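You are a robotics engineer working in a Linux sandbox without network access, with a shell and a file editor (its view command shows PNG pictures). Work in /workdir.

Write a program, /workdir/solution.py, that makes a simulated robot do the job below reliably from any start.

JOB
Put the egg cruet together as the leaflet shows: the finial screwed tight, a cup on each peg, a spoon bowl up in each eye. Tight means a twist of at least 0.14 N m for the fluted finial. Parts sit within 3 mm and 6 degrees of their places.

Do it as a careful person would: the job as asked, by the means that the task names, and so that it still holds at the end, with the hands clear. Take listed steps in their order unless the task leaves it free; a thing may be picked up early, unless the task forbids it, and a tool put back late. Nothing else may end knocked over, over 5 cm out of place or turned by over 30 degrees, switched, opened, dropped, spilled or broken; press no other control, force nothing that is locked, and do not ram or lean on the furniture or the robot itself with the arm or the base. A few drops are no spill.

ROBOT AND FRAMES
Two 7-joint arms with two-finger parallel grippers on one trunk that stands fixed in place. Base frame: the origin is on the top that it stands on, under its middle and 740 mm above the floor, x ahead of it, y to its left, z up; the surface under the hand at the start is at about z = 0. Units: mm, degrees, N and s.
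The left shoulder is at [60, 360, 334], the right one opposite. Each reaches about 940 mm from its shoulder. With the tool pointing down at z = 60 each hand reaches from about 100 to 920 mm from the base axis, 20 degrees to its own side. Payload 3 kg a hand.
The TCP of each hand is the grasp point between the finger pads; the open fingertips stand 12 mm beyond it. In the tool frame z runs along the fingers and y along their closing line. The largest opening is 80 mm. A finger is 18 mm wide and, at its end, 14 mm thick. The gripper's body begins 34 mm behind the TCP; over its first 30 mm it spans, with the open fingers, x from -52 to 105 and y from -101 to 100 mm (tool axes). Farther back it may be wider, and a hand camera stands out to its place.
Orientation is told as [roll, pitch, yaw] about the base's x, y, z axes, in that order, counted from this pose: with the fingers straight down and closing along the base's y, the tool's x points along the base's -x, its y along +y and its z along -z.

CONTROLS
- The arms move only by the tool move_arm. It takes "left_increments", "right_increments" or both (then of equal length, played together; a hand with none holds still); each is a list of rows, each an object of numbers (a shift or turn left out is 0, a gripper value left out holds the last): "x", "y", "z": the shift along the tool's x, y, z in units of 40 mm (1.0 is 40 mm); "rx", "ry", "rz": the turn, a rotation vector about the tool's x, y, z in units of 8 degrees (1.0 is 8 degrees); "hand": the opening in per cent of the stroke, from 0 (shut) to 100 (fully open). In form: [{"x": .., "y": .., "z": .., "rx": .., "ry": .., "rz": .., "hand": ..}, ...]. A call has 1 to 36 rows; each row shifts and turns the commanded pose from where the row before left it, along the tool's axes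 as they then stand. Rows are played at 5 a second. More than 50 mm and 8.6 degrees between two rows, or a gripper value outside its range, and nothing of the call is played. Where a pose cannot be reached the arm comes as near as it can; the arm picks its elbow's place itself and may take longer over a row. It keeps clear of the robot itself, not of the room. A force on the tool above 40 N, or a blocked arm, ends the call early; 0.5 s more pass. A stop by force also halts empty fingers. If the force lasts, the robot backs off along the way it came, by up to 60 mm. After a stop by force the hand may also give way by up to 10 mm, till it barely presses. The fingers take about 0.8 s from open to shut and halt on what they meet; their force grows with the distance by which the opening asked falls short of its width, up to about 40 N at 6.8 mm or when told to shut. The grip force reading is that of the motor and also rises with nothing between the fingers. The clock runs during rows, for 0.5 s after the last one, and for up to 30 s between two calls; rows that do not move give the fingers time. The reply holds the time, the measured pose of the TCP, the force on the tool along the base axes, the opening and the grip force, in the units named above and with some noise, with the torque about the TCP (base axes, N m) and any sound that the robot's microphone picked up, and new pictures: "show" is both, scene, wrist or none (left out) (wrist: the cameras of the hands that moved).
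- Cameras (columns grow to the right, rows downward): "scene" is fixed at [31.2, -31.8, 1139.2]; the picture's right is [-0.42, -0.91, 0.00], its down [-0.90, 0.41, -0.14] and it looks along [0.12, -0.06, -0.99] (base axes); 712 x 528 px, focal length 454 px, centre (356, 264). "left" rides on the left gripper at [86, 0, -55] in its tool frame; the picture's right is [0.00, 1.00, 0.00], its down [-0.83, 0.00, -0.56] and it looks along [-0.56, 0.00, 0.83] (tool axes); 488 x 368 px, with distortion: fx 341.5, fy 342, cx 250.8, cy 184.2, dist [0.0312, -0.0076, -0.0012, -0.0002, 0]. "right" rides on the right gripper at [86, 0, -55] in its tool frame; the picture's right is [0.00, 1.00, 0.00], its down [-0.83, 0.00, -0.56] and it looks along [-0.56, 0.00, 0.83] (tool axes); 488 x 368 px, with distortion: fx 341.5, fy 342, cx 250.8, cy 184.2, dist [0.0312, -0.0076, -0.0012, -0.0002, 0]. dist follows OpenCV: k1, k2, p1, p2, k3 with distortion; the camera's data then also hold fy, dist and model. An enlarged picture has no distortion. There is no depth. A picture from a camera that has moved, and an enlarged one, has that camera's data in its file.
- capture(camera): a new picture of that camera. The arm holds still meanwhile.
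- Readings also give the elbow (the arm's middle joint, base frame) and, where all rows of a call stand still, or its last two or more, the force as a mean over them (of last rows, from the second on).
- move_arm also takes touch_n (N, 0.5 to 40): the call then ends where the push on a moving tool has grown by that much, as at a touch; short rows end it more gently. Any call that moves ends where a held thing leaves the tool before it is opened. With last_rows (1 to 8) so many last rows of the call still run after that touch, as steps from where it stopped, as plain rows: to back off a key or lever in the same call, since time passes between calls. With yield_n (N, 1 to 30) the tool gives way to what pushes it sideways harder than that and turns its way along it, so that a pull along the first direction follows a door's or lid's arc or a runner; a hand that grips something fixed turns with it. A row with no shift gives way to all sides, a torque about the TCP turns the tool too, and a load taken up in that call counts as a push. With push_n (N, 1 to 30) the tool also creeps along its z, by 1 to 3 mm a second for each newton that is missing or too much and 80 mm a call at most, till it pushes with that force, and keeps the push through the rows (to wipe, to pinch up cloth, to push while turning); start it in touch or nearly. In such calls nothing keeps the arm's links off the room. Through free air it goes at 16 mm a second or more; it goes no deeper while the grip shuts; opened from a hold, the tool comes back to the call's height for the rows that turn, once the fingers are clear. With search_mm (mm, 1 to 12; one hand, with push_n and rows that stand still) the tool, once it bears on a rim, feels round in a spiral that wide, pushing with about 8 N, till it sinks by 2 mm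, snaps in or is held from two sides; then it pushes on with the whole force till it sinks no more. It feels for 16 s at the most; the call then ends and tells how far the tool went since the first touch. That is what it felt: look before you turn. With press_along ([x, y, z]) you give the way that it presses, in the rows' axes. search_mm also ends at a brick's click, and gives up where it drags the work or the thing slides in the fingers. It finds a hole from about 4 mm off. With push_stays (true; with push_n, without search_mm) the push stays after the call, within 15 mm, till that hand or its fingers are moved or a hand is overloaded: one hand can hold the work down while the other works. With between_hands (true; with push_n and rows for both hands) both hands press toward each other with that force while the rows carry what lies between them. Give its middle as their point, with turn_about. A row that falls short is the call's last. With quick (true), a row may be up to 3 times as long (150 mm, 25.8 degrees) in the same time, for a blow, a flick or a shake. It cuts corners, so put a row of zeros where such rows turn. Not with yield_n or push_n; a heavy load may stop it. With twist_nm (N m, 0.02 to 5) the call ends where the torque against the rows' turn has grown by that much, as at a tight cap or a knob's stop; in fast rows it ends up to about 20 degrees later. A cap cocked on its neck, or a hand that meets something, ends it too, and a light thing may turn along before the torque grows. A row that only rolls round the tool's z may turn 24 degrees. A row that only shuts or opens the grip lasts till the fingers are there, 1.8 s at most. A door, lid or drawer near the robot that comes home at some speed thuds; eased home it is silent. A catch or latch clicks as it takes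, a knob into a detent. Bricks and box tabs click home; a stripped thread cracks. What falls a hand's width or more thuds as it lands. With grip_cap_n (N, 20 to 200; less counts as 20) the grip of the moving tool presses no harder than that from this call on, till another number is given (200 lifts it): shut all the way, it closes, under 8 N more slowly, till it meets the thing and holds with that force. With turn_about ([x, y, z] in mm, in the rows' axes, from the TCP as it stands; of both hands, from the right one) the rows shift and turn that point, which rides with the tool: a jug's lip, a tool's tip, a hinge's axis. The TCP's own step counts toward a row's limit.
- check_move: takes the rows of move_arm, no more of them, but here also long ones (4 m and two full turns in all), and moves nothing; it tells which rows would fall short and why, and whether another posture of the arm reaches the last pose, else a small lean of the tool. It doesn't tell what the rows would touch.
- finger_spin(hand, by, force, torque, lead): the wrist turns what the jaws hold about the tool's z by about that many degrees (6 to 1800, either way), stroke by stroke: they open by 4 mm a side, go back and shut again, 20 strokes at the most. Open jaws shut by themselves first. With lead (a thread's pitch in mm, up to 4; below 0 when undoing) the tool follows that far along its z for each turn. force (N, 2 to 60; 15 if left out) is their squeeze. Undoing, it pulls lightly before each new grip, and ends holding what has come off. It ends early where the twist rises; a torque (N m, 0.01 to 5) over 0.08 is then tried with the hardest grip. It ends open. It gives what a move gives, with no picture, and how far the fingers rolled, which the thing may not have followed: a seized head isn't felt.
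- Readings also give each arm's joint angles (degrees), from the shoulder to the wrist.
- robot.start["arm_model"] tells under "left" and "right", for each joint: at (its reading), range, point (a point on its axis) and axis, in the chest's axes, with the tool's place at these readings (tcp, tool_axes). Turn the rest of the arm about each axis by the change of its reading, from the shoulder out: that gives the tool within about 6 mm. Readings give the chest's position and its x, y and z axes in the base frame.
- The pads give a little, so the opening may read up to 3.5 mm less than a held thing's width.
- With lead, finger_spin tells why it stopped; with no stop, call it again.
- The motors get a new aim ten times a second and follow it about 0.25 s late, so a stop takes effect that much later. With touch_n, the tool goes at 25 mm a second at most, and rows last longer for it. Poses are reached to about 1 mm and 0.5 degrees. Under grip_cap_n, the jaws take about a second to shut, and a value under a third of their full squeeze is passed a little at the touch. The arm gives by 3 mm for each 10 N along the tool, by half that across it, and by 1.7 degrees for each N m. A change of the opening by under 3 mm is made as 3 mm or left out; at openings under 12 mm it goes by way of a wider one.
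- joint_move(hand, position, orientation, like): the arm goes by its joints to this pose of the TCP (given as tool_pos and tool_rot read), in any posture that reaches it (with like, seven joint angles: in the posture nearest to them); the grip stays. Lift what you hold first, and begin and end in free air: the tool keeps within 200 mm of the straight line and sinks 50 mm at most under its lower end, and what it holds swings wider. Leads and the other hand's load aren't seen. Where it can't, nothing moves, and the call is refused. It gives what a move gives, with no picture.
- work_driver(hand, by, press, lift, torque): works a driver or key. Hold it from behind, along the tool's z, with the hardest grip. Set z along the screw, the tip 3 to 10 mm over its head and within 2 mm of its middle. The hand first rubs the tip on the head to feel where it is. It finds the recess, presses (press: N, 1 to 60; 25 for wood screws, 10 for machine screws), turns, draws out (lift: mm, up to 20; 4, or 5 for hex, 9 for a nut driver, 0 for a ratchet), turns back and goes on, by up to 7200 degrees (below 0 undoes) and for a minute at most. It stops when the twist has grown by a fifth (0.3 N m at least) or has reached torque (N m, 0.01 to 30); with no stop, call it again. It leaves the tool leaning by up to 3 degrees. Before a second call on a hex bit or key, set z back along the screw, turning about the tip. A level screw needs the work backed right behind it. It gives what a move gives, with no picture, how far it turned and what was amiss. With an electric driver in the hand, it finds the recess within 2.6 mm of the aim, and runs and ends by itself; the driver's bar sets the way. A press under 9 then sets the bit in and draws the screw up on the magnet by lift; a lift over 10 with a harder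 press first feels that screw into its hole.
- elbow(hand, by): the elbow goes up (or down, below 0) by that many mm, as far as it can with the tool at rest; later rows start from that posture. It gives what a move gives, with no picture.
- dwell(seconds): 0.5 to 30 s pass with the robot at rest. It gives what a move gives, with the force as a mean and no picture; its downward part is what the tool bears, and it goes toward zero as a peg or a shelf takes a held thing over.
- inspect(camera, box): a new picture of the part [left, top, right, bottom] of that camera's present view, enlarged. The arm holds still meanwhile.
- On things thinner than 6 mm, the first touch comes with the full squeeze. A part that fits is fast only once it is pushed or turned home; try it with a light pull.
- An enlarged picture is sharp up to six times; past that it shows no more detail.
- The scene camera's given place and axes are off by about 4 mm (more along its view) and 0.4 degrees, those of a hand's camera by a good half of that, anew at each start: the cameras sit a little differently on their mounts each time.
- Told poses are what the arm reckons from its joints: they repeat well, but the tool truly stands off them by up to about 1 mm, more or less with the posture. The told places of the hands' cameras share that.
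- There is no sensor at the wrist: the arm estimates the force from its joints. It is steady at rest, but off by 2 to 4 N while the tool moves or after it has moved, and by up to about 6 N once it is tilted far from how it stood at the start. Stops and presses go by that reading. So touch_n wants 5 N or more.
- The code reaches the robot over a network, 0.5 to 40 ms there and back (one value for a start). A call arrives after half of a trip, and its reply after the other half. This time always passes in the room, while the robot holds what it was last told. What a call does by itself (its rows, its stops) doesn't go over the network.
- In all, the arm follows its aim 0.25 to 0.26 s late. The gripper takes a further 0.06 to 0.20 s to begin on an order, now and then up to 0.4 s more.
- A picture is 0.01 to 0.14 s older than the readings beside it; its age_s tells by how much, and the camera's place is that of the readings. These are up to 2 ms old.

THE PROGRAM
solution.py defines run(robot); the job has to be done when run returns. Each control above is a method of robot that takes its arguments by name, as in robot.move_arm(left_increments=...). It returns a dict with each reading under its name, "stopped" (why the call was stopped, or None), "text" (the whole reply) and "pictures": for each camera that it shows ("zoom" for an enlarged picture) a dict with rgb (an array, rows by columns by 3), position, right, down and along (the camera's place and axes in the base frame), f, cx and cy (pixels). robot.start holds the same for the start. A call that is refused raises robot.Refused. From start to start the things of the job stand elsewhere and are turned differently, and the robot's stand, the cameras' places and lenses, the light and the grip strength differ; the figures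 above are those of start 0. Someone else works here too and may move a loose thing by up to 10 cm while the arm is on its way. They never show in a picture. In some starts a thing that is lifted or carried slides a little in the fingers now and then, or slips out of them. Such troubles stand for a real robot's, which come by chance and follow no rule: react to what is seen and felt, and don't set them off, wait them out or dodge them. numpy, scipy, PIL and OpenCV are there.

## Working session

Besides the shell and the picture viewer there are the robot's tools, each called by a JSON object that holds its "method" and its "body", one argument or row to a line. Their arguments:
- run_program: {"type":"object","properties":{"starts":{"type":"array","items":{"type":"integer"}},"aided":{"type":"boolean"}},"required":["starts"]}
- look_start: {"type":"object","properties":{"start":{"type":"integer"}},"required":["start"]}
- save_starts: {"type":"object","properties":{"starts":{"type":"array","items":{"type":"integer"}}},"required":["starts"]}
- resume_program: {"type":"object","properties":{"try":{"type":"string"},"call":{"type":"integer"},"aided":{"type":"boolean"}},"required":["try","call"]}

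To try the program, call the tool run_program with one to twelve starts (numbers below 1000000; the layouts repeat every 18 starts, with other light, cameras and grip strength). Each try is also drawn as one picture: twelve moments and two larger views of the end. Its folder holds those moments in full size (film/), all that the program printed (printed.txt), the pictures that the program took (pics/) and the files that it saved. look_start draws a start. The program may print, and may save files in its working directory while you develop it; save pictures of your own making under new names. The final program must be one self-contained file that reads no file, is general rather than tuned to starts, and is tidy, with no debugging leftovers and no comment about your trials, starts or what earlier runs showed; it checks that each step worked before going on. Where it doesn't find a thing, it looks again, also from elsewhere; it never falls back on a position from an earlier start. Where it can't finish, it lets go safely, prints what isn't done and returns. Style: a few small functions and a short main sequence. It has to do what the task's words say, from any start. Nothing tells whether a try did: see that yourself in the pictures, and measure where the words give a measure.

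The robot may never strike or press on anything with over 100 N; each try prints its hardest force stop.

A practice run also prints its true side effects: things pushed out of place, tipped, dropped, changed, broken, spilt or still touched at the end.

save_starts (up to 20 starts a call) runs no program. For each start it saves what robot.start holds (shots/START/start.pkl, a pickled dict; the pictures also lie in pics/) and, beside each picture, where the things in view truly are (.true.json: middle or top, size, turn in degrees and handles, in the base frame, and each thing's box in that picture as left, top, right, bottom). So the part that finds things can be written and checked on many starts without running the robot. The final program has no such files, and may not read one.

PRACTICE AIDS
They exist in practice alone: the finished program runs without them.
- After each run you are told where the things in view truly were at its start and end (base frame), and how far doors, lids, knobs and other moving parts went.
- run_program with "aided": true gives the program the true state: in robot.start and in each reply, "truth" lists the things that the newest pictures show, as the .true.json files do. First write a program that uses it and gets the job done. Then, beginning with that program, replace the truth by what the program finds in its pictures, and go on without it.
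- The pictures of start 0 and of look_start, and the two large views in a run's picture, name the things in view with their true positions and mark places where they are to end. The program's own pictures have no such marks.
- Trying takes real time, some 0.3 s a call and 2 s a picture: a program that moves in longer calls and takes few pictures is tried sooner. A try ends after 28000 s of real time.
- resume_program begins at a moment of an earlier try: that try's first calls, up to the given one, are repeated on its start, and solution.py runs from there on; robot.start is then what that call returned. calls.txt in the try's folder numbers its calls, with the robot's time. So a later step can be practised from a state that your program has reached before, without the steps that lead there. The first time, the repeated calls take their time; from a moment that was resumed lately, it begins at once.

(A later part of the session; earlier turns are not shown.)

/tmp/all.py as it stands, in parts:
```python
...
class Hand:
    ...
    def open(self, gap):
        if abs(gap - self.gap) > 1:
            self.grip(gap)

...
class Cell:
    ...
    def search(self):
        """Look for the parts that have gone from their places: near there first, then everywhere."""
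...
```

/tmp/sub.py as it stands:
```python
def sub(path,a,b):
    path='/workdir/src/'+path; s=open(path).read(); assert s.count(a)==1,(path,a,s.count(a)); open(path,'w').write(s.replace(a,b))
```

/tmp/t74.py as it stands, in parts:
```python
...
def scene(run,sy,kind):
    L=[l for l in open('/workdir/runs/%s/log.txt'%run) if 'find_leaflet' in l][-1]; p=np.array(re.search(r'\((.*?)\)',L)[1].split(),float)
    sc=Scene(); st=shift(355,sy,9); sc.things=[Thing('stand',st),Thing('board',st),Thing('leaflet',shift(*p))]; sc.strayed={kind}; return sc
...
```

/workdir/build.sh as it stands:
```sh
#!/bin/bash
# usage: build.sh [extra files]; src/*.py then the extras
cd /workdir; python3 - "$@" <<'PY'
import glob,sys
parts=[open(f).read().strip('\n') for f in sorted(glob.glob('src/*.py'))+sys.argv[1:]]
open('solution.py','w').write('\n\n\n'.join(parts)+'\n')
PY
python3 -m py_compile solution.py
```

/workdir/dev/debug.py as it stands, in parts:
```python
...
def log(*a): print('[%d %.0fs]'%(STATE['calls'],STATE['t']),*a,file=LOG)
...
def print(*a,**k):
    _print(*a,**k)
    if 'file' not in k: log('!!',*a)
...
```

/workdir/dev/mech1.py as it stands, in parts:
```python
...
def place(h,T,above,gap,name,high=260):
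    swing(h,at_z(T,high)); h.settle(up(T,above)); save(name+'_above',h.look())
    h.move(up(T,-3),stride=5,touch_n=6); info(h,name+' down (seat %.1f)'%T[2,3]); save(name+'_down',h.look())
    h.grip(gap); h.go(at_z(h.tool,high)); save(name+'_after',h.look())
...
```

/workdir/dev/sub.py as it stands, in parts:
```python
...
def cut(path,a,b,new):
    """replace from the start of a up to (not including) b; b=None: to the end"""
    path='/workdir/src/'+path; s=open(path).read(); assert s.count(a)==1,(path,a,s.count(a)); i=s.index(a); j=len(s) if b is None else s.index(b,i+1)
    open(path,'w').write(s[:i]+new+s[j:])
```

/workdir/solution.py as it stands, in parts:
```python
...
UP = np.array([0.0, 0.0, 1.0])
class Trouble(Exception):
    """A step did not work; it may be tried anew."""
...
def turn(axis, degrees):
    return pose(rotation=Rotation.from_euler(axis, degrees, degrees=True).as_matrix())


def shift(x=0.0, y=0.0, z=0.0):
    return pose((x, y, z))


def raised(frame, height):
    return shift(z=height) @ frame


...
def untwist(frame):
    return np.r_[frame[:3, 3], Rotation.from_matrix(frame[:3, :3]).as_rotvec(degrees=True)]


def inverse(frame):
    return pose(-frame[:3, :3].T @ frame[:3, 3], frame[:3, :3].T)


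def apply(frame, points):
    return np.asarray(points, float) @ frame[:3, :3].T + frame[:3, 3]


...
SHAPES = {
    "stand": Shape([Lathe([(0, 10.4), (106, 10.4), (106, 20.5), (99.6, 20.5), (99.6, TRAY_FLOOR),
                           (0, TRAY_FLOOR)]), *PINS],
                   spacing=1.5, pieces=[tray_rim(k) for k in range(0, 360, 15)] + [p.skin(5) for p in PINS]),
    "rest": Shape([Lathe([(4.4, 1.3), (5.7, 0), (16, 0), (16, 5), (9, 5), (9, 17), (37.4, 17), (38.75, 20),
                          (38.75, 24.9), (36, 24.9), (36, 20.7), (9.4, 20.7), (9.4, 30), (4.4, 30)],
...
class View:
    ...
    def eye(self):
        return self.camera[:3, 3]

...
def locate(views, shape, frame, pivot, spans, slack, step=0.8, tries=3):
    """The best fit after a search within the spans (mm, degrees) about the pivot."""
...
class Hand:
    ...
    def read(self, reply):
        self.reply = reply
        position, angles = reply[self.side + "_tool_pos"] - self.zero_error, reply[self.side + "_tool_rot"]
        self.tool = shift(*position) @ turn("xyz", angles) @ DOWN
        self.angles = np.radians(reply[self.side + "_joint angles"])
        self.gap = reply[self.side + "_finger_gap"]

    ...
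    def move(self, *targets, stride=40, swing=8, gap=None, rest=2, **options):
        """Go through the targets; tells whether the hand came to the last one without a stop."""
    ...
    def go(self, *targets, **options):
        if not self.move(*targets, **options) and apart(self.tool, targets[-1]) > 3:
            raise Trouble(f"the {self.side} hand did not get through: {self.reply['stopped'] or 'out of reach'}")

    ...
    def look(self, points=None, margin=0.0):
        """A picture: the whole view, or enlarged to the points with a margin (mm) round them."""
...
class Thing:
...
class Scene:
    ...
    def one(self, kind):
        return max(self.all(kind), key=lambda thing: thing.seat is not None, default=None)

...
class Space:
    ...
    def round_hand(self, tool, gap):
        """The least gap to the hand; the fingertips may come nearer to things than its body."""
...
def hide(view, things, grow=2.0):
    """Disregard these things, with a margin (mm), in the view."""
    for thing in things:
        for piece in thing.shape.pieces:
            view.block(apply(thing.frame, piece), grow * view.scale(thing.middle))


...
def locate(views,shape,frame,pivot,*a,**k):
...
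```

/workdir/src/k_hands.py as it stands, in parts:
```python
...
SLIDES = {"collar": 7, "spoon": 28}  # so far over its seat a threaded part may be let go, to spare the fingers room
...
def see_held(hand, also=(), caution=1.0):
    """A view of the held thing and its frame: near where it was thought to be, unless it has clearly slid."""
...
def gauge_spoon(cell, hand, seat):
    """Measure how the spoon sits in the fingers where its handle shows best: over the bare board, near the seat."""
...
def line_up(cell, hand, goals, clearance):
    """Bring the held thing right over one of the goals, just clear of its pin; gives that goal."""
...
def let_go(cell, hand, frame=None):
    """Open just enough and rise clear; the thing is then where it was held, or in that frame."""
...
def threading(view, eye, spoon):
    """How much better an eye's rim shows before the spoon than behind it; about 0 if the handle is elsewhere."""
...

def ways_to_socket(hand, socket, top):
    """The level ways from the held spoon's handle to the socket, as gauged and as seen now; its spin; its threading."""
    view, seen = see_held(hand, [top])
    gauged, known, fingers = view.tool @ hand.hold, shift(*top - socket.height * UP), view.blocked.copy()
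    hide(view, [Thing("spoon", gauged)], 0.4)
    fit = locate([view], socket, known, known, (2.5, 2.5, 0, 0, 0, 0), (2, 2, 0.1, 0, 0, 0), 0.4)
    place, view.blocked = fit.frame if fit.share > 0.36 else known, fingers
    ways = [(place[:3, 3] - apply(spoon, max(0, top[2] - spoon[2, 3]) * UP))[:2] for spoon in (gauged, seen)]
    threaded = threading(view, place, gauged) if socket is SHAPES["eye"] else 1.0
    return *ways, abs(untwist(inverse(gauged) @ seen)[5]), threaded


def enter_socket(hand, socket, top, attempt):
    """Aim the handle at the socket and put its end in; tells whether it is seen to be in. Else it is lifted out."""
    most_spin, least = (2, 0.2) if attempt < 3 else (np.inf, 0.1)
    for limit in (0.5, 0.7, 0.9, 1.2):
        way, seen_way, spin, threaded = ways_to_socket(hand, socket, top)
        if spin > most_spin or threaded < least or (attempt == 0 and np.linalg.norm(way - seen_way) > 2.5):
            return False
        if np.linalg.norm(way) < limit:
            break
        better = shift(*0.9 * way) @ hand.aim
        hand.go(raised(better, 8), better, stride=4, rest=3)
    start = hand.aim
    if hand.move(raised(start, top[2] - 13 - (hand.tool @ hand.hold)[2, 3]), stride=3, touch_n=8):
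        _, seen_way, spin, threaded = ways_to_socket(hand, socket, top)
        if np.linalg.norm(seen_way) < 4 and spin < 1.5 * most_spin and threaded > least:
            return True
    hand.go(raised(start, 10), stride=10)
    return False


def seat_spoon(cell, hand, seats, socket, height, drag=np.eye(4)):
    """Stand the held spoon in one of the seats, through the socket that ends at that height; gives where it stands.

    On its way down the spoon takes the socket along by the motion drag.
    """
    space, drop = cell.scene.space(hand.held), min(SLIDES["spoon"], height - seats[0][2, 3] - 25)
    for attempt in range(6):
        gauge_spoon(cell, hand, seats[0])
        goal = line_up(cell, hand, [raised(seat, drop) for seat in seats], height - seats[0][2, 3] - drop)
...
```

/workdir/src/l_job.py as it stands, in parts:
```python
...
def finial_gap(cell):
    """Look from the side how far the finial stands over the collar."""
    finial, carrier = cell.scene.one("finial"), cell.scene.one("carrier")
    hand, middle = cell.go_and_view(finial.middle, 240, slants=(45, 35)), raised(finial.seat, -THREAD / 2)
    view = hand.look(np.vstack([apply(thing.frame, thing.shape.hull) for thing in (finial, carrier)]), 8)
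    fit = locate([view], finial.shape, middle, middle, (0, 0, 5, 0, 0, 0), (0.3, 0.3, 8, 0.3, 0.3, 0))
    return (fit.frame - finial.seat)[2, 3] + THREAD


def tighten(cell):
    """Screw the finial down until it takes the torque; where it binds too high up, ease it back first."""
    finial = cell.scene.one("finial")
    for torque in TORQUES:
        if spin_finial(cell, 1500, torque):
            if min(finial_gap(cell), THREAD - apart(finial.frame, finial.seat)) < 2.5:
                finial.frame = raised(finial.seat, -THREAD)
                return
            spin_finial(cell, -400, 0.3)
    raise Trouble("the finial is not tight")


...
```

{"method": "run_program", "body": {
  "starts": [281,206,288,291]
}}

```text
start 281: the program ran to its end; ended at 1405 s after 778 calls; force stops 0; side effects: none; picture: runs/058_start281/film.png
truly, at the start (base frame, mm): spoon rest middle [450.0, 140.0, 24.0], turned -90.0 degrees; cream column middle [327.0, 188.0, 29.0], turned -159.0 degrees; spoon carrier middle [450.0, -180.0, 17.0], turned -90.0 degrees; black collar middle [268.0, 375.0, 16.0], turned -136.0 degrees; plated egg cup middle [219.0, 159.0, 36.0], turned 39.0 degrees; egg spoon middle [254.0, -265.0, 65.0], turned -90.0 degrees; plated egg cup middle [136.0, 104.0, 27.0], turned 3.0 degrees; egg spoon middle [254.0, -315.0, 65.0], turned -90.0 degrees; plated egg cup middle [357.0, 295.0, 36.0], turned -148.0 degrees; egg spoon middle [254.0, -365.0, 65.0], turned -90.0 degrees; plated egg cup middle [549.0, 306.0, 19.0], turned 91.0 degrees; egg spoon middle [314.0, -266.0, 65.0], turned -90.0 degrees; plated egg cup middle [440.0, 235.0, 36.0], turned -90.0 degrees; egg spoon middle [314.0, -315.0, 65.0], turned -90.0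 degrees; plated egg cup middle [459.0, 336.0, 36.0], turned 172.0 degrees; egg spoon middle [314.0, -365.0, 65.0], turned -90.0 degrees
truly, at the end (base frame, mm): spoon rest middle [355.0, -20.0, 40.0], turned -60.0 degrees; cream column middle [355.0, -19.0, 75.0], turned -160.0 degrees; spoon carrier middle [356.0, -20.0, 103.0], turned 32.0 degrees; black collar middle [355.0, -20.0, 118.0], turned 115.0 degrees; plated egg cup middle [219.0, 159.0, 36.0], turned 39.0 degrees; egg spoon middle [372.0, -46.0, 101.0], turned 30.0 degrees; egg spoon middle [326.0, -21.0, 101.0], turned -82.0 degrees; plated egg cup middle [357.0, 295.0, 36.0], turned -149.0 degrees; egg spoon middle [342.0, -46.0, 101.0], turned -29.0 degrees; plated egg cup middle [549.0, 306.0, 19.0], turned 91.0 degrees; egg spoon middle [369.0, 7.0, 101.0], turned 148.0 degrees; plated egg cup middle [440.0, 235.0, 36.0], turned -90.0 degrees; egg spoon middle [385.0, -19.0, 101.0], turned 91.0 degrees; plated egg cup middle [459.0, 336.0, 36.0], turned 172.0 degrees; egg spoon middle [340.0, 5.0, 101.0], turned -148.0 degrees; fluted finial middle [355.0, -20.0, 146.0], turned -49.0 degrees
Trying anew: the right hand did not get through: stopped in row 4 (right hand): the held thing left the tool; the commanded pose is now the measured one
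Trying anew: the right hand did not get through: stopped in row 4 (right hand): the held thing left the tool; the commanded pose is now the measured one

start 206: the program ran to its end; ended at 1202 s after 640 calls; force stops 0; side effects: none; picture: runs/058_start206/film.png
truly, at the start (base frame, mm): spoon rest middle [450.0, 140.0, 24.0], turned -90.0 degrees; cream column middle [330.0, 148.0, 29.0], turned -144.0 degrees; spoon carrier middle [472.0, -210.0, 17.0], turned 3.0 degrees; black collar middle [257.0, 199.0, 16.0], turned -81.0 degrees; plated egg cup middle [166.0, 137.0, 27.0], turned 26.0 degrees; egg spoon middle [254.0, -265.0, 65.0], turned -90.0 degrees; plated egg cup middle [245.0, 356.0, 36.0], turned -147.0 degrees; egg spoon middle [254.0, -315.0, 65.0], turned -90.0 degrees; plated egg cup middle [354.0, 212.0, 36.0], turned 171.0 degrees; egg spoon middle [254.0, -365.0, 65.0], turned -90.0 degrees; plated egg cup middle [394.0, 354.0, 36.0], turned 174.0 degrees; egg spoon middle [314.0, -266.0, 65.0], turned -90.0 degrees; plated egg cup middle [487.0, 235.0, 36.0], turned 130.0 degrees; egg spoon middle [314.0, -315.0, 65.0], turned -90.0 degrees; plated egg cup middle [536.0, 261.0, 19.0], turned 51.0 degrees; egg spoon middle [314.0, -365.0, 65.0], turned -90.0 degrees
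truly, at the end (base frame, mm): spoon rest middle [356.0, -20.0, 40.0], turned -60.0 degrees; cream column middle [355.0, -20.0, 75.0], turned -174.0 degrees; spoon carrier middle [355.0, -20.0, 103.0], turned 151.0 degrees; black collar middle [355.0, -20.0, 118.0], turned -9.0 degrees; plated egg cup middle [166.0, 137.0, 27.0], turned 26.0 degrees; egg spoon middle [370.0, -46.0, 101.0], turned 28.0 degrees; plated egg cup middle [245.0, 356.0, 36.0], turned -147.0 degrees; egg spoon middle [325.0, -20.0, 101.0], turned -90.0 degrees; plated egg cup middle [354.0, 212.0, 36.0], turned 171.0 degrees; egg spoon middle [340.0, -47.0, 101.0], turned -28.0 degrees; plated egg cup middle [394.0, 354.0, 36.0], turned 174.0 degrees; egg spoon middle [370.0, 6.0, 101.0], turned 150.0 degrees; plated egg cup middle [487.0, 235.0, 36.0], turned 130.0 degrees; egg spoon middle [385.0, -20.0, 101.0], turned 91.0 degrees; plated egg cup middle [536.0, 261.0, 19.0], turned 51.0 degrees; egg spoon middle [339.0, 5.0, 101.0], turned -150.0 degrees

start 288: the program ran to its end; ended at 1324 s after 696 calls; force stops 0; side effects: none; picture: runs/058_start288/film.png
truly, at the start (base frame, mm): spoon rest middle [450.0, 40.0, 24.0], turned -90.0 degrees; cream column middle [356.0, 79.0, 29.0], turned 113.0 degrees; spoon carrier middle [442.0, -339.0, 17.0], turned -66.0 degrees; plated egg cup middle [273.0, 243.0, 36.0], turned 65.0 degrees; egg spoon middle [254.0, -365.0, 65.0], turned -90.0 degrees; plated egg cup middle [129.0, 158.0, 27.0], turned 52.0 degrees; egg spoon middle [254.0, -415.0, 65.0], turned -90.0 degrees; plated egg cup middle [438.0, 218.0, 36.0], turned -117.0 degrees; egg spoon middle [254.0, -465.0, 65.0], turned -90.0 degrees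; plated egg cup middle [546.0, 273.0, 19.0], turned 4.0 degrees; egg spoon middle [314.0, -366.0, 65.0], turned -90.0 degrees; plated egg cup middle [481.0, 121.0, 36.0], turned 83.0 degrees; egg spoon middle [314.0, -415.0, 65.0], turned -90.0 degrees; plated egg cup middle [364.0, 200.0, 36.0], turned 132.0 degrees; egg spoon middle [314.0, -465.0, 65.0], turned -90.0 degrees; fluted finial middle [365.0, -328.0, 22.0], turned 37.0 degrees
truly, at the end (base frame, mm): spoon rest middle [355.0, -120.0, 40.0], turned -60.0 degrees; cream column middle [356.0, -120.0, 75.0], turned -156.0 degrees; spoon carrier middle [355.0, -119.0, 103.0], turned 31.0 degrees; black collar middle [355.0, -119.0, 118.0], turned -64.0 degrees; plated egg cup middle [273.0, 243.0, 36.0], turned 65.0 degrees; egg spoon middle [370.0, -145.0, 101.0], turned 31.0 degrees; plated egg cup middle [256.0, 81.0, 36.0], turned 37.0 degrees; egg spoon middle [326.0, -120.0, 101.0], turned -89.0 degrees; plated egg cup middle [438.0, 218.0, 36.0], turned -117.0 degrees; egg spoon middle [341.0, -145.0, 101.0], turned -28.0 degrees; plated egg cup middle [546.0, 273.0, 19.0], turned 4.0 degrees; egg spoon middle [370.0, -93.0, 101.0], turned 150.0 degrees; plated egg cup middle [392.0, 93.0, 36.0], turned 83.0 degrees; egg spoon middle [386.0, -119.0, 101.0], turned 90.0 degrees; plated egg cup middle [364.0, 200.0, 36.0], turned 132.0 degrees; egg spoon middle [340.0, -94.0, 101.0], turned -148.0 degrees

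start 291: the program ran to its end; ended at 1404 s after 732 calls; force stops 0; side effects: none; picture: runs/058_start291/film.png
truly, at the start (base frame, mm): spoon rest middle [450.0, 40.0, 24.0], turned -90.0 degrees; cream column middle [328.0, 49.0, 29.0], turned 47.0 degrees; spoon carrier middle [450.0, -280.0, 17.0], turned -90.0 degrees; black collar middle [186.0, 244.0, 9.0], turned -85.0 degrees; plated egg cup middle [174.0, 2.0, 27.0], turned 109.0 degrees; egg spoon middle [254.0, -365.0, 65.0], turned -90.0 degrees; plated egg cup middle [130.0, 94.0, 27.0], turned -132.0 degrees; egg spoon middle [254.0, -415.0, 65.0], turned -90.0 degrees; plated egg cup middle [350.0, 135.0, 36.0], turned -90.0 degrees; egg spoon middle [254.0, -465.0, 65.0], turned -90.0 degrees; plated egg cup middle [492.0, 197.0, 36.0], turned -163.0 degrees; egg spoon middle [314.0, -366.0, 65.0], turned -90.0 degrees; plated egg cup middle [501.0, 275.0, 36.0], turned -23.0 degrees; egg spoon middle [314.0, -415.0, 65.0], turned -90.0 degrees; plated egg cup middle [417.0, 250.0, 36.0], turned 144.0 degrees; egg spoon middle [314.0, -465.0, 65.0], turned -90.0 degrees
truly, at the end (base frame, mm): spoon rest middle [356.0, -120.0, 40.0], turned -73.0 degrees; cream column middle [356.0, -120.0, 75.0], turned 17.0 degrees; spoon carrier middle [355.0, -120.0, 103.0], turned -92.0 degrees; plated egg cup middle [174.0, 2.0, 27.0], turned 109.0 degrees; egg spoon middle [370.0, -146.0, 101.0], turned 28.0 degrees; plated egg cup middle [130.0, 94.0, 27.0], turned -132.0 degrees; egg spoon middle [325.0, -118.0, 101.0], turned -92.0 degrees; plated egg cup middle [350.0, 135.0, 36.0], turned -90.0 degrees; egg spoon middle [340.0, -145.0, 101.0], turned -30.0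 degrees; plated egg cup middle [492.0, 197.0, 36.0], turned -163.0 degrees; egg spoon middle [371.0, -94.0, 101.0], turned 149.0 degrees; plated egg cup middle [501.0, 275.0, 36.0], turned -23.0 degrees; egg spoon middle [385.0, -121.0, 101.0], turned 90.0 degrees; plated egg cup middle [417.0, 250.0, 36.0], turned 144.0 degrees; egg spoon middle [342.0, -93.0, 101.0], turned -151.0 degrees; fluted finial middle [355.0, -120.0, 146.0], turned 84.0 degrees
```

```bash
cd /workdir; for s in 281 206 288 291; do echo == $s; grep -E "SWING|CARRIER|see_carrier|enter_socket|!!" runs/058_start$s/log.txt | sed 's/cpu.*//; s/see_carrier carrier d/  fit/; s/ev .*//' | cut -c1-100 | tr '\n' '|' | sed 's/\[[0-9]* [0-9]*s\] //g' | fold -w 220; echo; done
```

```text
== 281
CARRIER OFF 7|!! Trying anew: the right hand did not get through: stopped in row 4 (right hand): the he|!! Trying anew: the right hand did not get through: stopped in row 4 (right hand): the he|    fit [-0.1  0.1 -0.4  0
.  -0.   6.7] share 0.69 shown 0.77 |see_carrier left off 6.7 |SWING 4.2 dir 340|enter_socket attempt 0 False |enter_socket attempt 1 True |    fit [-0.1  0.4 -0.3  0.  -0.   0.9] share 0.65 shown 0.69 |see_carrier left 
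off 0.9 |SWING 3.7 dir 286|enter_socket attempt 0 False |enter_socket attempt 1 True |    fit [-0.1  0.6 -0.4  0.   0.   1.8] share 0.64 shown 0.60 |see_carrier left off 1.8 |SWING 4.5 dir 105|enter_socket attempt 0 Fals
e |enter_socket attempt 1 True |    fit [ 0.7  0.2 -0.3  0.  -0.   2.1] share 0.52 shown 0.52 |see_carrier right off 2.1 |SWING 3.3 dir 316|enter_socket attempt 0 False |enter_socket attempt 1 True |    fit [-0.5  0.4 -0
.2  0.  -0.   1.8] share 0.64 shown 0.44 |see_carrier left off 1.8 |SWING 3.0 dir 250|enter_socket attempt 0 False |enter_socket attempt 1 False |enter_socket attempt 2 False |enter_socket attempt 3 True |    fit [-0.4  
0.6 -0.2 -0.  -0.   2.2] share 0.65 shown 0.36 |see_carrier left off 2.2 |SWING 3.3 dir 127|enter_socket attempt 0 False |enter_socket attempt 1 True |
== 206
CARRIER OFF 7|    fit [-0.2  0.1 -0.5  0.  -0.   6.8] share 0.64 shown 0.77 |see_carrier left off 6.8 |SWING 4.9 dir 328|enter_socket attempt 0 False |enter_socket attempt 1 True |    fit [ 0.  -0.2 -0.5  0.   0.   1.5] 
share 0.68 shown 0.69 |see_carrier left off 1.5 |SWING 2.5 dir 186|enter_socket attempt 0 False |enter_socket attempt 1 True |    fit [ 0.1 -0.3 -0.4 -0.   0.   2. ] share 0.63 shown 0.62 |see_carrier left off 2.0 |SWING
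 2.0 dir 141|enter_socket attempt 0 False |enter_socket attempt 1 True |    fit [ 1.   0.1 -0.3  0.  -0.   2.3] share 0.59 shown 0.54 |see_carrier right off 2.3 |SWING 4.2 dir 140|enter_socket attempt 0 False |enter_sock
et attempt 1 True |    fit [ 0.1 -0.1 -0.2  0.  -0.   3.7] share 0.62 shown 0.45 |see_carrier left off 3.7 |SWING 2.6 dir 45|enter_socket attempt 0 False |enter_socket attempt 1 True |    fit [-0.3 -0.4 -0.2 -0.   0.   1
.8] share 0.62 shown 0.36 |see_carrier left off 1.8 |SWING 2.7 dir 273|enter_socket attempt 0 False |enter_socket attempt 1 True |
== 288
CARRIER OFF 7|    fit [ 1.   0.7 -0.3  0.  -0.   7.1] share 0.68 shown 0.77 |see_carrier right off 7.1 |SWING 3.1 dir 235|enter_socket attempt 0 False |enter_socket attempt 1 True |    fit [-0.4 -0.2 -0.2  0.  -0.   1.2]
 share 0.63 shown 0.70 |see_carrier left off 1.2 |SWING 2.2 dir 357|enter_socket attempt 0 False |enter_socket attempt 1 True |    fit [-0.4 -0.3 -0.3  0.  -0.   1.5] share 0.66 shown 0.62 |see_carrier left off 1.5 |SWIN
G 4.5 dir 51|enter_socket attempt 0 False |enter_socket attempt 1 True |    fit [ 1.2  0.7 -0.3 -0.  -0.   1.1] share 0.66 shown 0.52 |see_carrier right off 1.1 |SWING 3.4 dir 315|enter_socket attempt 0 False |enter_sock
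et attempt 1 True |    fit [ 0.9  0.9 -0.2 -0.   0.   2. ] share 0.67 shown 0.43 |see_carrier right off 2.0 |SWING 2.3 dir 243|enter_socket attempt 0 False |enter_socket attempt 1 True |    fit [ 1.   0.8 -0.1 -0.   0.  
 1.7] share 0.66 shown 0.36 |see_carrier right off 1.7 |SWING 1.6 dir 306|enter_socket attempt 0 False |enter_socket attempt 1 True |
== 291
CARRIER OFF -9|    fit [-0.3 -0.2 -0.5  0.  -0.  -8.8] share 0.70 shown 0.77 |see_carrier right off -8.8 |SWING 2.5 dir 63|enter_socket attempt 0 False |enter_socket attempt 1 True |    fit [-0.5  0.7 -0.3  0.  -0.  -2.3
] share 0.59 shown 0.69 |see_carrier left off -2.3 |SWING 4.4 dir 230|enter_socket attempt 0 False |enter_socket attempt 1 True |    fit [-0.7  0.9 -0.2  0.  -0.  -1.3] share 0.60 shown 0.61 |see_carrier left off -1.3 |S
WING 3.9 dir 185|enter_socket attempt 0 False |enter_socket attempt 1 True |    fit [-0.4 -0.4 -0.3  0.  -0.  -1.7] share 0.68 shown 0.53 |see_carrier right off -1.7 |SWING 4.1 dir 114|enter_socket attempt 0 False |enter
_socket attempt 1 True |    fit [-0.3 -0.3 -0.2  0.   0.  -1.8] share 0.65 shown 0.45 |see_carrier right off -1.8 |SWING 2.9 dir 355|enter_socket attempt 0 False |enter_socket attempt 1 True |    fit [ 0.3 -0.3 -0.2  0. 
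 -0.  -2.3] share 0.68 shown 0.37 |see_carrier right off -2.3 |SWING 2.8 dir 279|enter_socket attempt 0 False |enter_socket attempt 1 True |
```

```bash
cd /workdir; awk '/SWING 3.0 dir 250/{p=1} /SWING 3.3 dir 127/{p=0} p' runs/058_start281/log.txt | cut -c1-150 | grep -v "socket eye" | head -70; grep -B12 "SWING 3.0 dir 250" runs/058_start281/log.txt | grep -E "choose|take|see_held|sees"| cut -c1-170; grep -B6 "left the tool" runs/058_start281/log.txt | grep -E "choose|\*" | cut -c1-160
```

```text
[669 1236s] SWING 3.0 dir 250
[677 1246s]   usual d [ 0.8  0.   0.1 -1.   2.4  3. ] share 0.71 ev 22
[677 1246s]   see_held spoon d [ 0.8  0.3  0.4 -1.2  2.5  4. ] share 0.77 shown 0.84 ev 27 (321.8 -22.9 117.6) ln 2.4
[677 1246s] ways_to_socket [-0.16  0.42] seen [2.94 2.48] spin 3.1 thr 0.37 cpu 2
[677 1246s] enter_socket attempt 0 False cpu 2
[681 1253s]   usual d [ 0.6  0.3  0.8 -1.1  2.1  3.7] share 0.80 ev 28
[681 1253s]   see_held spoon d [ 0.6  0.2  0.5 -0.9  2.2  5.2] share 0.82 shown 0.82 ev 29 (345.6 144.9 119.9) ln 2.1
[681 1253s] gauge_spoon (351 145 218) yaw 2 tilt 49 (345.6 144.4 120.6) ln 2.3 cpu 2
[689 1263s]   usual d [ 0.2  0.   0.  -0.1  0.1  0.5] share 0.78 ev 27
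[689 1263s]   see_held spoon d [ 0.1  0.2  0.  -0.6  0.6  1. ] share 0.78 shown 0.83 ev 27 (323.7 -20.3 118.0) ln 0.6
[689 1263s] ways_to_socket [ 0.28 -0.8 ] seen [ 0.22 -0.7 ] spin 0.5 thr 0.55 cpu 2
[691 1267s]   usual d [0.1 0.  0.  0.  0.  2.1] share 0.77 ev 27
[691 1267s]   see_held spoon d [ 0.1 -0.2  0.   0.3  0.5  0.3] share 0.78 shown 0.84 ev 28 (323.6 -20.7 118.3) ln 0.6
[691 1267s] ways_to_socket [0.4  0.73] seen [0.22 0.81] spin 2.1 thr 0.71 cpu 2
[691 1267s] enter_socket attempt 1 False cpu 3
[695 1273s]   usual d [-0.   0.1  1.  -0.1  0.1  0.8] share 0.83 ev 30
[695 1273s]   see_held spoon d [-0.  -0.1  0.2  0.1 -0.   1.7] share 0.81 shown 0.83 ev 30 (346.0 146.4 119.6) ln 0.2
[695 1273s] gauge_spoon (348 146 217) yaw -1 tilt 46 (346.1 146.3 120.6) ln 0.3 cpu 2
[702 1282s]   usual d [ 0.4 -0.   0.  -0.7  0.1  4.7] share 0.75 ev 24
[702 1282s]   see_held spoon d [ 0.4 -0.   0.1 -1.1  0.8  3.2] share 0.77 shown 0.82 ev 27 (324.5 -22.6 117.7) ln 1.2
[702 1282s] ways_to_socket [-0.48  0.06] seen [-0.97  1.4 ] spin 4.7 thr 0.43 cpu 1
[702 1282s] enter_socket attempt 2 False cpu 1
[706 1289s]   usual d [ 0.4  0.1  0.7 -0.8  0.2  3.2] share 0.86 ev 32
[706 1289s]   see_held spoon d [ 0.4  0.1  0.8 -0.8  0.2  3.3] share 0.86 shown 0.81 ev 32 (345.9 144.9 120.0) ln 0.7
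[706 1289s] gauge_spoon (348 146 216) yaw -2 tilt 46 (346.2 145.0 120.0) ln 0.7 cpu 2
[714 1299s]   usual d [ 0.2 -0.  -0.  -0.3 -1.3  3. ] share 0.73 ev 23
[714 1299s]   see_held spoon d [ 0.2 -0.1  0.1  0.  -1.9  4. ] share 0.78 shown 0.82 ev 25 (327.8 -21.1 117.2) ln 1.7
[714 1299s] ways_to_socket [0.66 0.21] seen [-1.93  0.97] spin 2.9 thr 0.41 cpu 2
[716 1303s]   usual d [ 0.2  0.  -0.  -0.3 -1.4  3.2] share 0.74 ev 24
[716 1303s]   see_held spoon d [ 0.4  0.  -0.4 -0.1 -1.7  3.2] share 0.74 shown 0.81 ev 23 (328.5 -21.7 116.9) ln 1.5
[716 1303s] ways_to_socket [-0.46  0.7 ] seen [-3.28  1.47] spin 3.1 thr 0.25 cpu 2
[718 1307s]   usual d [ 0.2 -0.  -0.  -0.4 -1.3  3. ] share 0.72 ev 22
[718 1307s]   see_held spoon d [ 0.2  0.1 -0.1 -0.7 -1.5  3.5] share 0.73 shown 0.80 ev 23 (327.7 -21.5 117.5) ln 1.5
[718 1307s] ways_to_socket [ 0.05 -0.28] seen [-2.6   0.74] spin 3.0 thr 0.29 cpu 1
[720 1311s]   usual d [ 0.3  0.   0.  -0.2 -0.   3.5] share 0.80 ev 29
[720 1311s]   see_held spoon d [ 0.2  0.2  0.1 -0.7 -0.2  3.7] share 0.80 shown 0.82 ev 27 (325.2 -21.1 98.2) ln 0.8
[720 1311s] ways_to_socket [ 0.48 -0.79] seen [-0.05 -0.33] spin 3.5 thr 0.38 cpu 1
[720 1311s] enter_socket attempt 3 True cpu 6
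[725 1319s]   seen_in_seat bowl d [ 0.1  0.6  0.  -1.3  2.4  5.9] share 0.84 shown 1.00 ev 29 (323.0 -21.8 45.6) ln 2.7
[729 1324s]   see_carrier carrier d [-0.4  0.6 -0.2 -0.  -0.   2.2] share 0.65 shown 0.36 ev 93 (355.6 -19.2 95.3) ln 0.0
[729 1324s] see_carrier left off 2.2 cpu 1
[734 1334s] choose_plan spoon [ 254. -365.   64.] left cost 3.3 | (256 -364 109) yaw 0 tilt 38 -> (342 -44 173) yaw 62 tilt 38 cpu 1
[736 1335s]   sees bowl d [-0.9  0.   0.  -0.3 -1.3 -0.1] share 0.75 shown 1.00 ev 23 (253.9 -365.0 9.0) ln 1.3
[744 1348s] take gap 18.0 cpu 0
[748 1356s]   usual d [ 0.4  0.3  0.4  0.2 -0.7 -0.1] share 0.75 ev 32
[748 1356s]   see_held spoon d [ 0.4  0.2  0.   0.3 -0.7  0.1] share 0.77 shown 0.86 ev 33 (286.7 -202.1 118.5) ln 1.0
[748 1356s] gauge_spoon (287 -202 218) yaw 62 tilt 37 (286.7 -201.9 118.9) ln 0.9 cpu 2
[655 1217s] choose_plan spoon [ 254. -315.   64.] left cost 0.2 | (256 -314 109) yaw 0 tilt 45 -> (327 -20 173) yaw 1 tilt 44 cpu 0
[657 1218s]   sees bowl d [-0.8  0.1  0.  -0.4 -1.3 -0.1] share 0.79 shown 1.00 ev 24 (254.0 -315.0 9.0) ln 1.4
[665 1231s] take gap 18.2 cpu 0
[669 1236s]   see_held spoon d [-0.5  0.2  0.7 -0.1 -1.2 -0.4] share 0.74 shown 0.84 ev 25 (286.6 -188.3 120.3) ln 1.1
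[269 470s] choose_plan finial [ 355. -180.   29.] right cost 0.0 | (357 -179 32) yaw 15 tilt 44 -> (356 -18 155) yaw 45 tilt 45 cpu 0
[281 485s]   * move_arm row 4 (right hand): the held thing left the tool;   [355.9, -179.4, 171.5] F [0.3, -0.4, 0.7] gap 0.0
[344 594s] choose_plan finial [ 431. -279.   22.] right cost 2.2 | (430 -280 27) yaw 58 tilt -11 -> (356 -14 153) yaw 75 tilt 79 cpu 1
[356 609s]   * move_arm row 4 (right hand): the held thing left the tool;   [431.4, -281.4, 178.2] F [-0.6, 0.2, -1.5] gap 0.0
```

```bash
cd /workdir; cat > /tmp/spin.py <<'E'
import re,glob,numpy as np
vec=lambda s:np.array(re.search(r'd \[(.*?)\]',s).group(1).split(),float)
R=[]
for f in sorted(glob.glob('/workdir/runs/05[18]*/log.txt')):
    off=0; row=[]; ok=False
    for l in open(f):
        if 'take gap' in l: gap=float(l.split()[4])
        if 'usual d' in l: u=vec(l)
        if 'see_held spoon' in l: s=vec(l)
        if re.search(r'see_carrier \w+ off',l): off=float(l.split()[5])
        if 'choose_plan spoon' in l: tilt=l.split('tilt')[1].split()[0]
        if 'seen_in_seat bowl' in l:
            y=vec(l)[5]; pos=re.search(r'\((\S+) (\S+)',l).groups()
            R.append((gap,u[5],s[5],y)); row.append('%s t%s u%.1f s%.1f -> %.1f (+%.1f) @%d,%d'%('E' if gap>10 else 'F',tilt,u[5],s[5],y,off*(abs(off)<=2),*map(float,pos)))
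    if '058' in f: print(f[14:27],*row,sep='\n   ')
R=np.array(R)
for n,s in (('E',R[:,0]>10),('F',R[:,0]<10)):
    A=R[s]; print(n,len(A),'sd usual',A[:,1].std().round(2),'sd final',A[:,3].std().round(2),'fit',np.polyfit(A[:,1],A[:,3],1).round(2),'resid',[(A[:,3]-k*A[:,1]).std().round(2) for k in (0,.5,.8,1)])
E
python /tmp/spin.py
```

```text
058_start206/
   E t44 u0.1 s1.4 -> 0.4 (+0.0) @369,6
   E t29 u-0.5 s-0.8 -> -0.1 (+1.5) @387,-18
   E t44 u0.0 s0.5 -> -0.1 (+2.0) @340,6
   F t14 u-0.0 s-0.0 -> -1.2 (+0.0) @367,-47
   E t44 u-0.1 s1.8 -> 0.4 (+0.0) @322,-20
   E t51 u0.2 s0.2 -> -0.1 (+1.8) @336,-47
058_start281/
   E t45 u-2.2 s-1.7 -> -1.8 (+0.0) @369,7
   E t29 u-0.2 s-0.1 -> 0.2 (+0.9) @388,-19
   E t45 u-0.1 s-0.2 -> 0.5 (+1.8) @339,7
   F t14 u0.0 s0.0 -> 0.0 (+0.0) @369,-45
   E t45 u3.5 s3.7 -> 5.9 (+1.8) @323,-21
   E t38 u0.0 s-0.1 -> 0.3 (+0.0) @339,-47
058_start288/
   F t29 u0.0 s0.0 -> -0.1 (+0.0) @368,-94
   F t29 u-0.0 s0.0 -> -0.9 (+1.2) @383,-120
   E t45 u0.2 s0.5 -> 1.2 (+1.5) @337,-94
   E t52 u-0.0 s-0.0 -> 0.4 (+1.1) @369,-147
   E t52 u-0.3 s0.1 -> 0.4 (+2.0) @324,-115
   E t45 u0.2 s0.3 -> -0.2 (+1.7) @339,-146
058_start291/
   F t29 u-0.0 s-0.0 -> 0.6 (+-0.0) @367,-91
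   F t29 u0.0 s0.0 -> -0.2 (+-0.0) @384,-119
   E t45 u0.1 s0.3 -> 0.1 (+-1.3) @341,-91
   E t52 u-0.0 s-0.2 -> -0.2 (+-1.7) @368,-147
   E t52 u-0.3 s-0.3 -> -0.5 (+-1.8) @324,-118
   E t45 u-0.1 s-0.1 -> -0.2 (+-0.0) @339,-146
E 46 sd usual 0.72 sd final 1.53 fit [1.62 0.  ] resid [np.float64(1.53), np.float64(1.28), np.float64(1.15), np.float64(1.09)]
 ** On entry to DLASCL parameter number  4 had an illegal value
 ** On entry to DLASCL parameter number  4 had an illegal value
 ** On entry to DLASCL parameter number  4 had an illegal value
 ** On entry to DLASCL parameter number  4 had an illegal value
 ** On entry to DLASCL parameter number  5 had an illegal value
 ** On entry to DLASCL parameter number  4 had an illegal value
numpy/lib/_polynomial_impl.py:674: RuntimeWarning: invalid value encountered in divide
  lhs /= scale
Traceback (most recent call last):
  File "/tmp/spin.py", line 18, in <module>
    A=R[s]; print(n,len(A),'sd usual',A[:,1].std().round(2),'sd final',A[:,3].std().round(2),'fit',np.polyfit(A[:,1],A[:,3],1).round(2),'resid',[(A[:,3]-k*A[:,1]).std().round(2) for k in (0,.5,.8,1)])
                                                                                                   ~~~~~~~~~~^^^^^^^^^^^^^^^^^
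numpy.linalg.LinAlgError: SVD did not converge in Linear Least Squares
```

```bash
cd /workdir; cat > /tmp/ed.py <<'E'
exec(open('/workdir/dev/sub.py').read())
cut('k_hands.py','def ways_to_socket',None,'''def ways_to_socket(hand, socket, top):
    """The level ways from the held spoon's handle to the socket, as gauged and as seen now; its spin; its threading."""
    view, seen = see_held(hand, [top])
    gauged, known, fingers = view.tool @ hand.hold, shift(*top - socket.height * UP), view.blocked.copy()
    hide(view, [Thing("spoon", gauged)], 0.4)
    fit = locate([view], socket, known, known, (2.5, 2.5, 0, 0, 0, 0), (2, 2, 0.1, 0, 0, 0), 0.4)
    place, view.blocked = fit.frame if fit.share > 0.36 else known, fingers
    ways = [(place[:3, 3] - apply(spoon, max(0, top[2] - spoon[2, 3]) * UP))[:2] for spoon in (gauged, seen)]
    threaded = threading(view, place, gauged) if socket is SHAPES["eye"] else 1.0
    return *ways, untwist(inverse(gauged) @ seen)[5], threaded


def enter_socket(hand, socket, top, attempt):
    """Aim the handle at the socket and put its end in; gives its spin if it is seen to be in, else lifts it out."""
    most_spin, least = (2, 0.2) if attempt < 3 else (np.inf, 0.1)
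    for limit in (0.5, 0.7, 0.9, 1.2):
        way, seen_way, spin, threaded = ways_to_socket(hand, socket, top)
        if abs(spin) > most_spin or threaded < least or (attempt == 0 and np.linalg.norm(way - seen_way) > 2.5):
            return None
        if np.linalg.norm(way) < limit:
            break
        better = shift(*0.9 * way) @ hand.aim
        hand.go(raised(better, 8), better, stride=4, rest=3)
    start = hand.aim
    if hand.move(raised(start, top[2] - 13 - (hand.tool @ hand.hold)[2, 3]), stride=3, touch_n=8):
        _, seen_way, spin, threaded = ways_to_socket(hand, socket, top)
        if np.linalg.norm(seen_way) < 4 and abs(spin) < 2 * most_spin and threaded > least:
            return spin
    hand.go(raised(start, 10), stride=10)
    return None


def seat_spoon(cell, hand, seats, socket, height, drag=np.eye(4)):
    """Stand the held spoon in one of the seats, through the socket that ends at that height; gives where it stands.

    On its way down the spoon is turned straight, and takes the socket along by the motion drag.
    """
    space, drop = cell.scene.space(hand.held), min(SLIDES["spoon"], height - seats[0][2, 3] - 25)
    for attempt in range(6):
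        gauge_spoon(cell, hand, seats[0])
        goal = line_up(cell, hand, [raised(seat, drop) for seat in seats], height - seats[0][2, 3] - drop)
        spin = enter_socket(hand, socket, np.r_[goal[:2, 3], height], attempt)
        if spin is not None:
            seat, spoon = drag @ raised(goal, -drop), drag @ hand.aim @ hand.hold @ turn("z", -spin)
            home = raised(spoon, (seat - spoon)[2, 3]) @ inverse(hand.hold)
            tools = [raised(home, left) for left in np.linspace(min(4, drop), drop, 7)]
            free = [tool for tool in tools if space.round_hand(tool, hand.held_by.released) > 5]
            hand.move((free + tools[-1:])[0], stride=5, touch_n=8)
            let_go(cell, hand, seat)
            return seat
    raise Trouble("the spoon does not go in")
''')
sub('l_job.py','''    finial, carrier = cell.scene.one("finial"), cell.scene.one("carrier")
    hand, middle''','''    finial = cell.scene.one("finial")
    hand, middle''')
sub('l_job.py','''    view = hand.look(np.vstack([apply(thing.frame, thing.shape.hull) for thing in (finial, carrier)]), 8)
''','''    view = hand.look(apply(finial.frame, finial.shape.hull), 20)
''')
E
python /tmp/ed.py; ./build.sh; python -c "import solution"; awk 'length>120' solution.py; python -m pyflakes solution.py 2>&1 | head -3; diff dev/solution_057.py solution.py | grep -c '^[<>]'; wc -l solution.py; cp solution.py dev/solution_059.py; rm -rf dev/src_059; cp -r src dev/src_059
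```

```text
python3.13: No module named pyflakes
90
1786 solution.py
```

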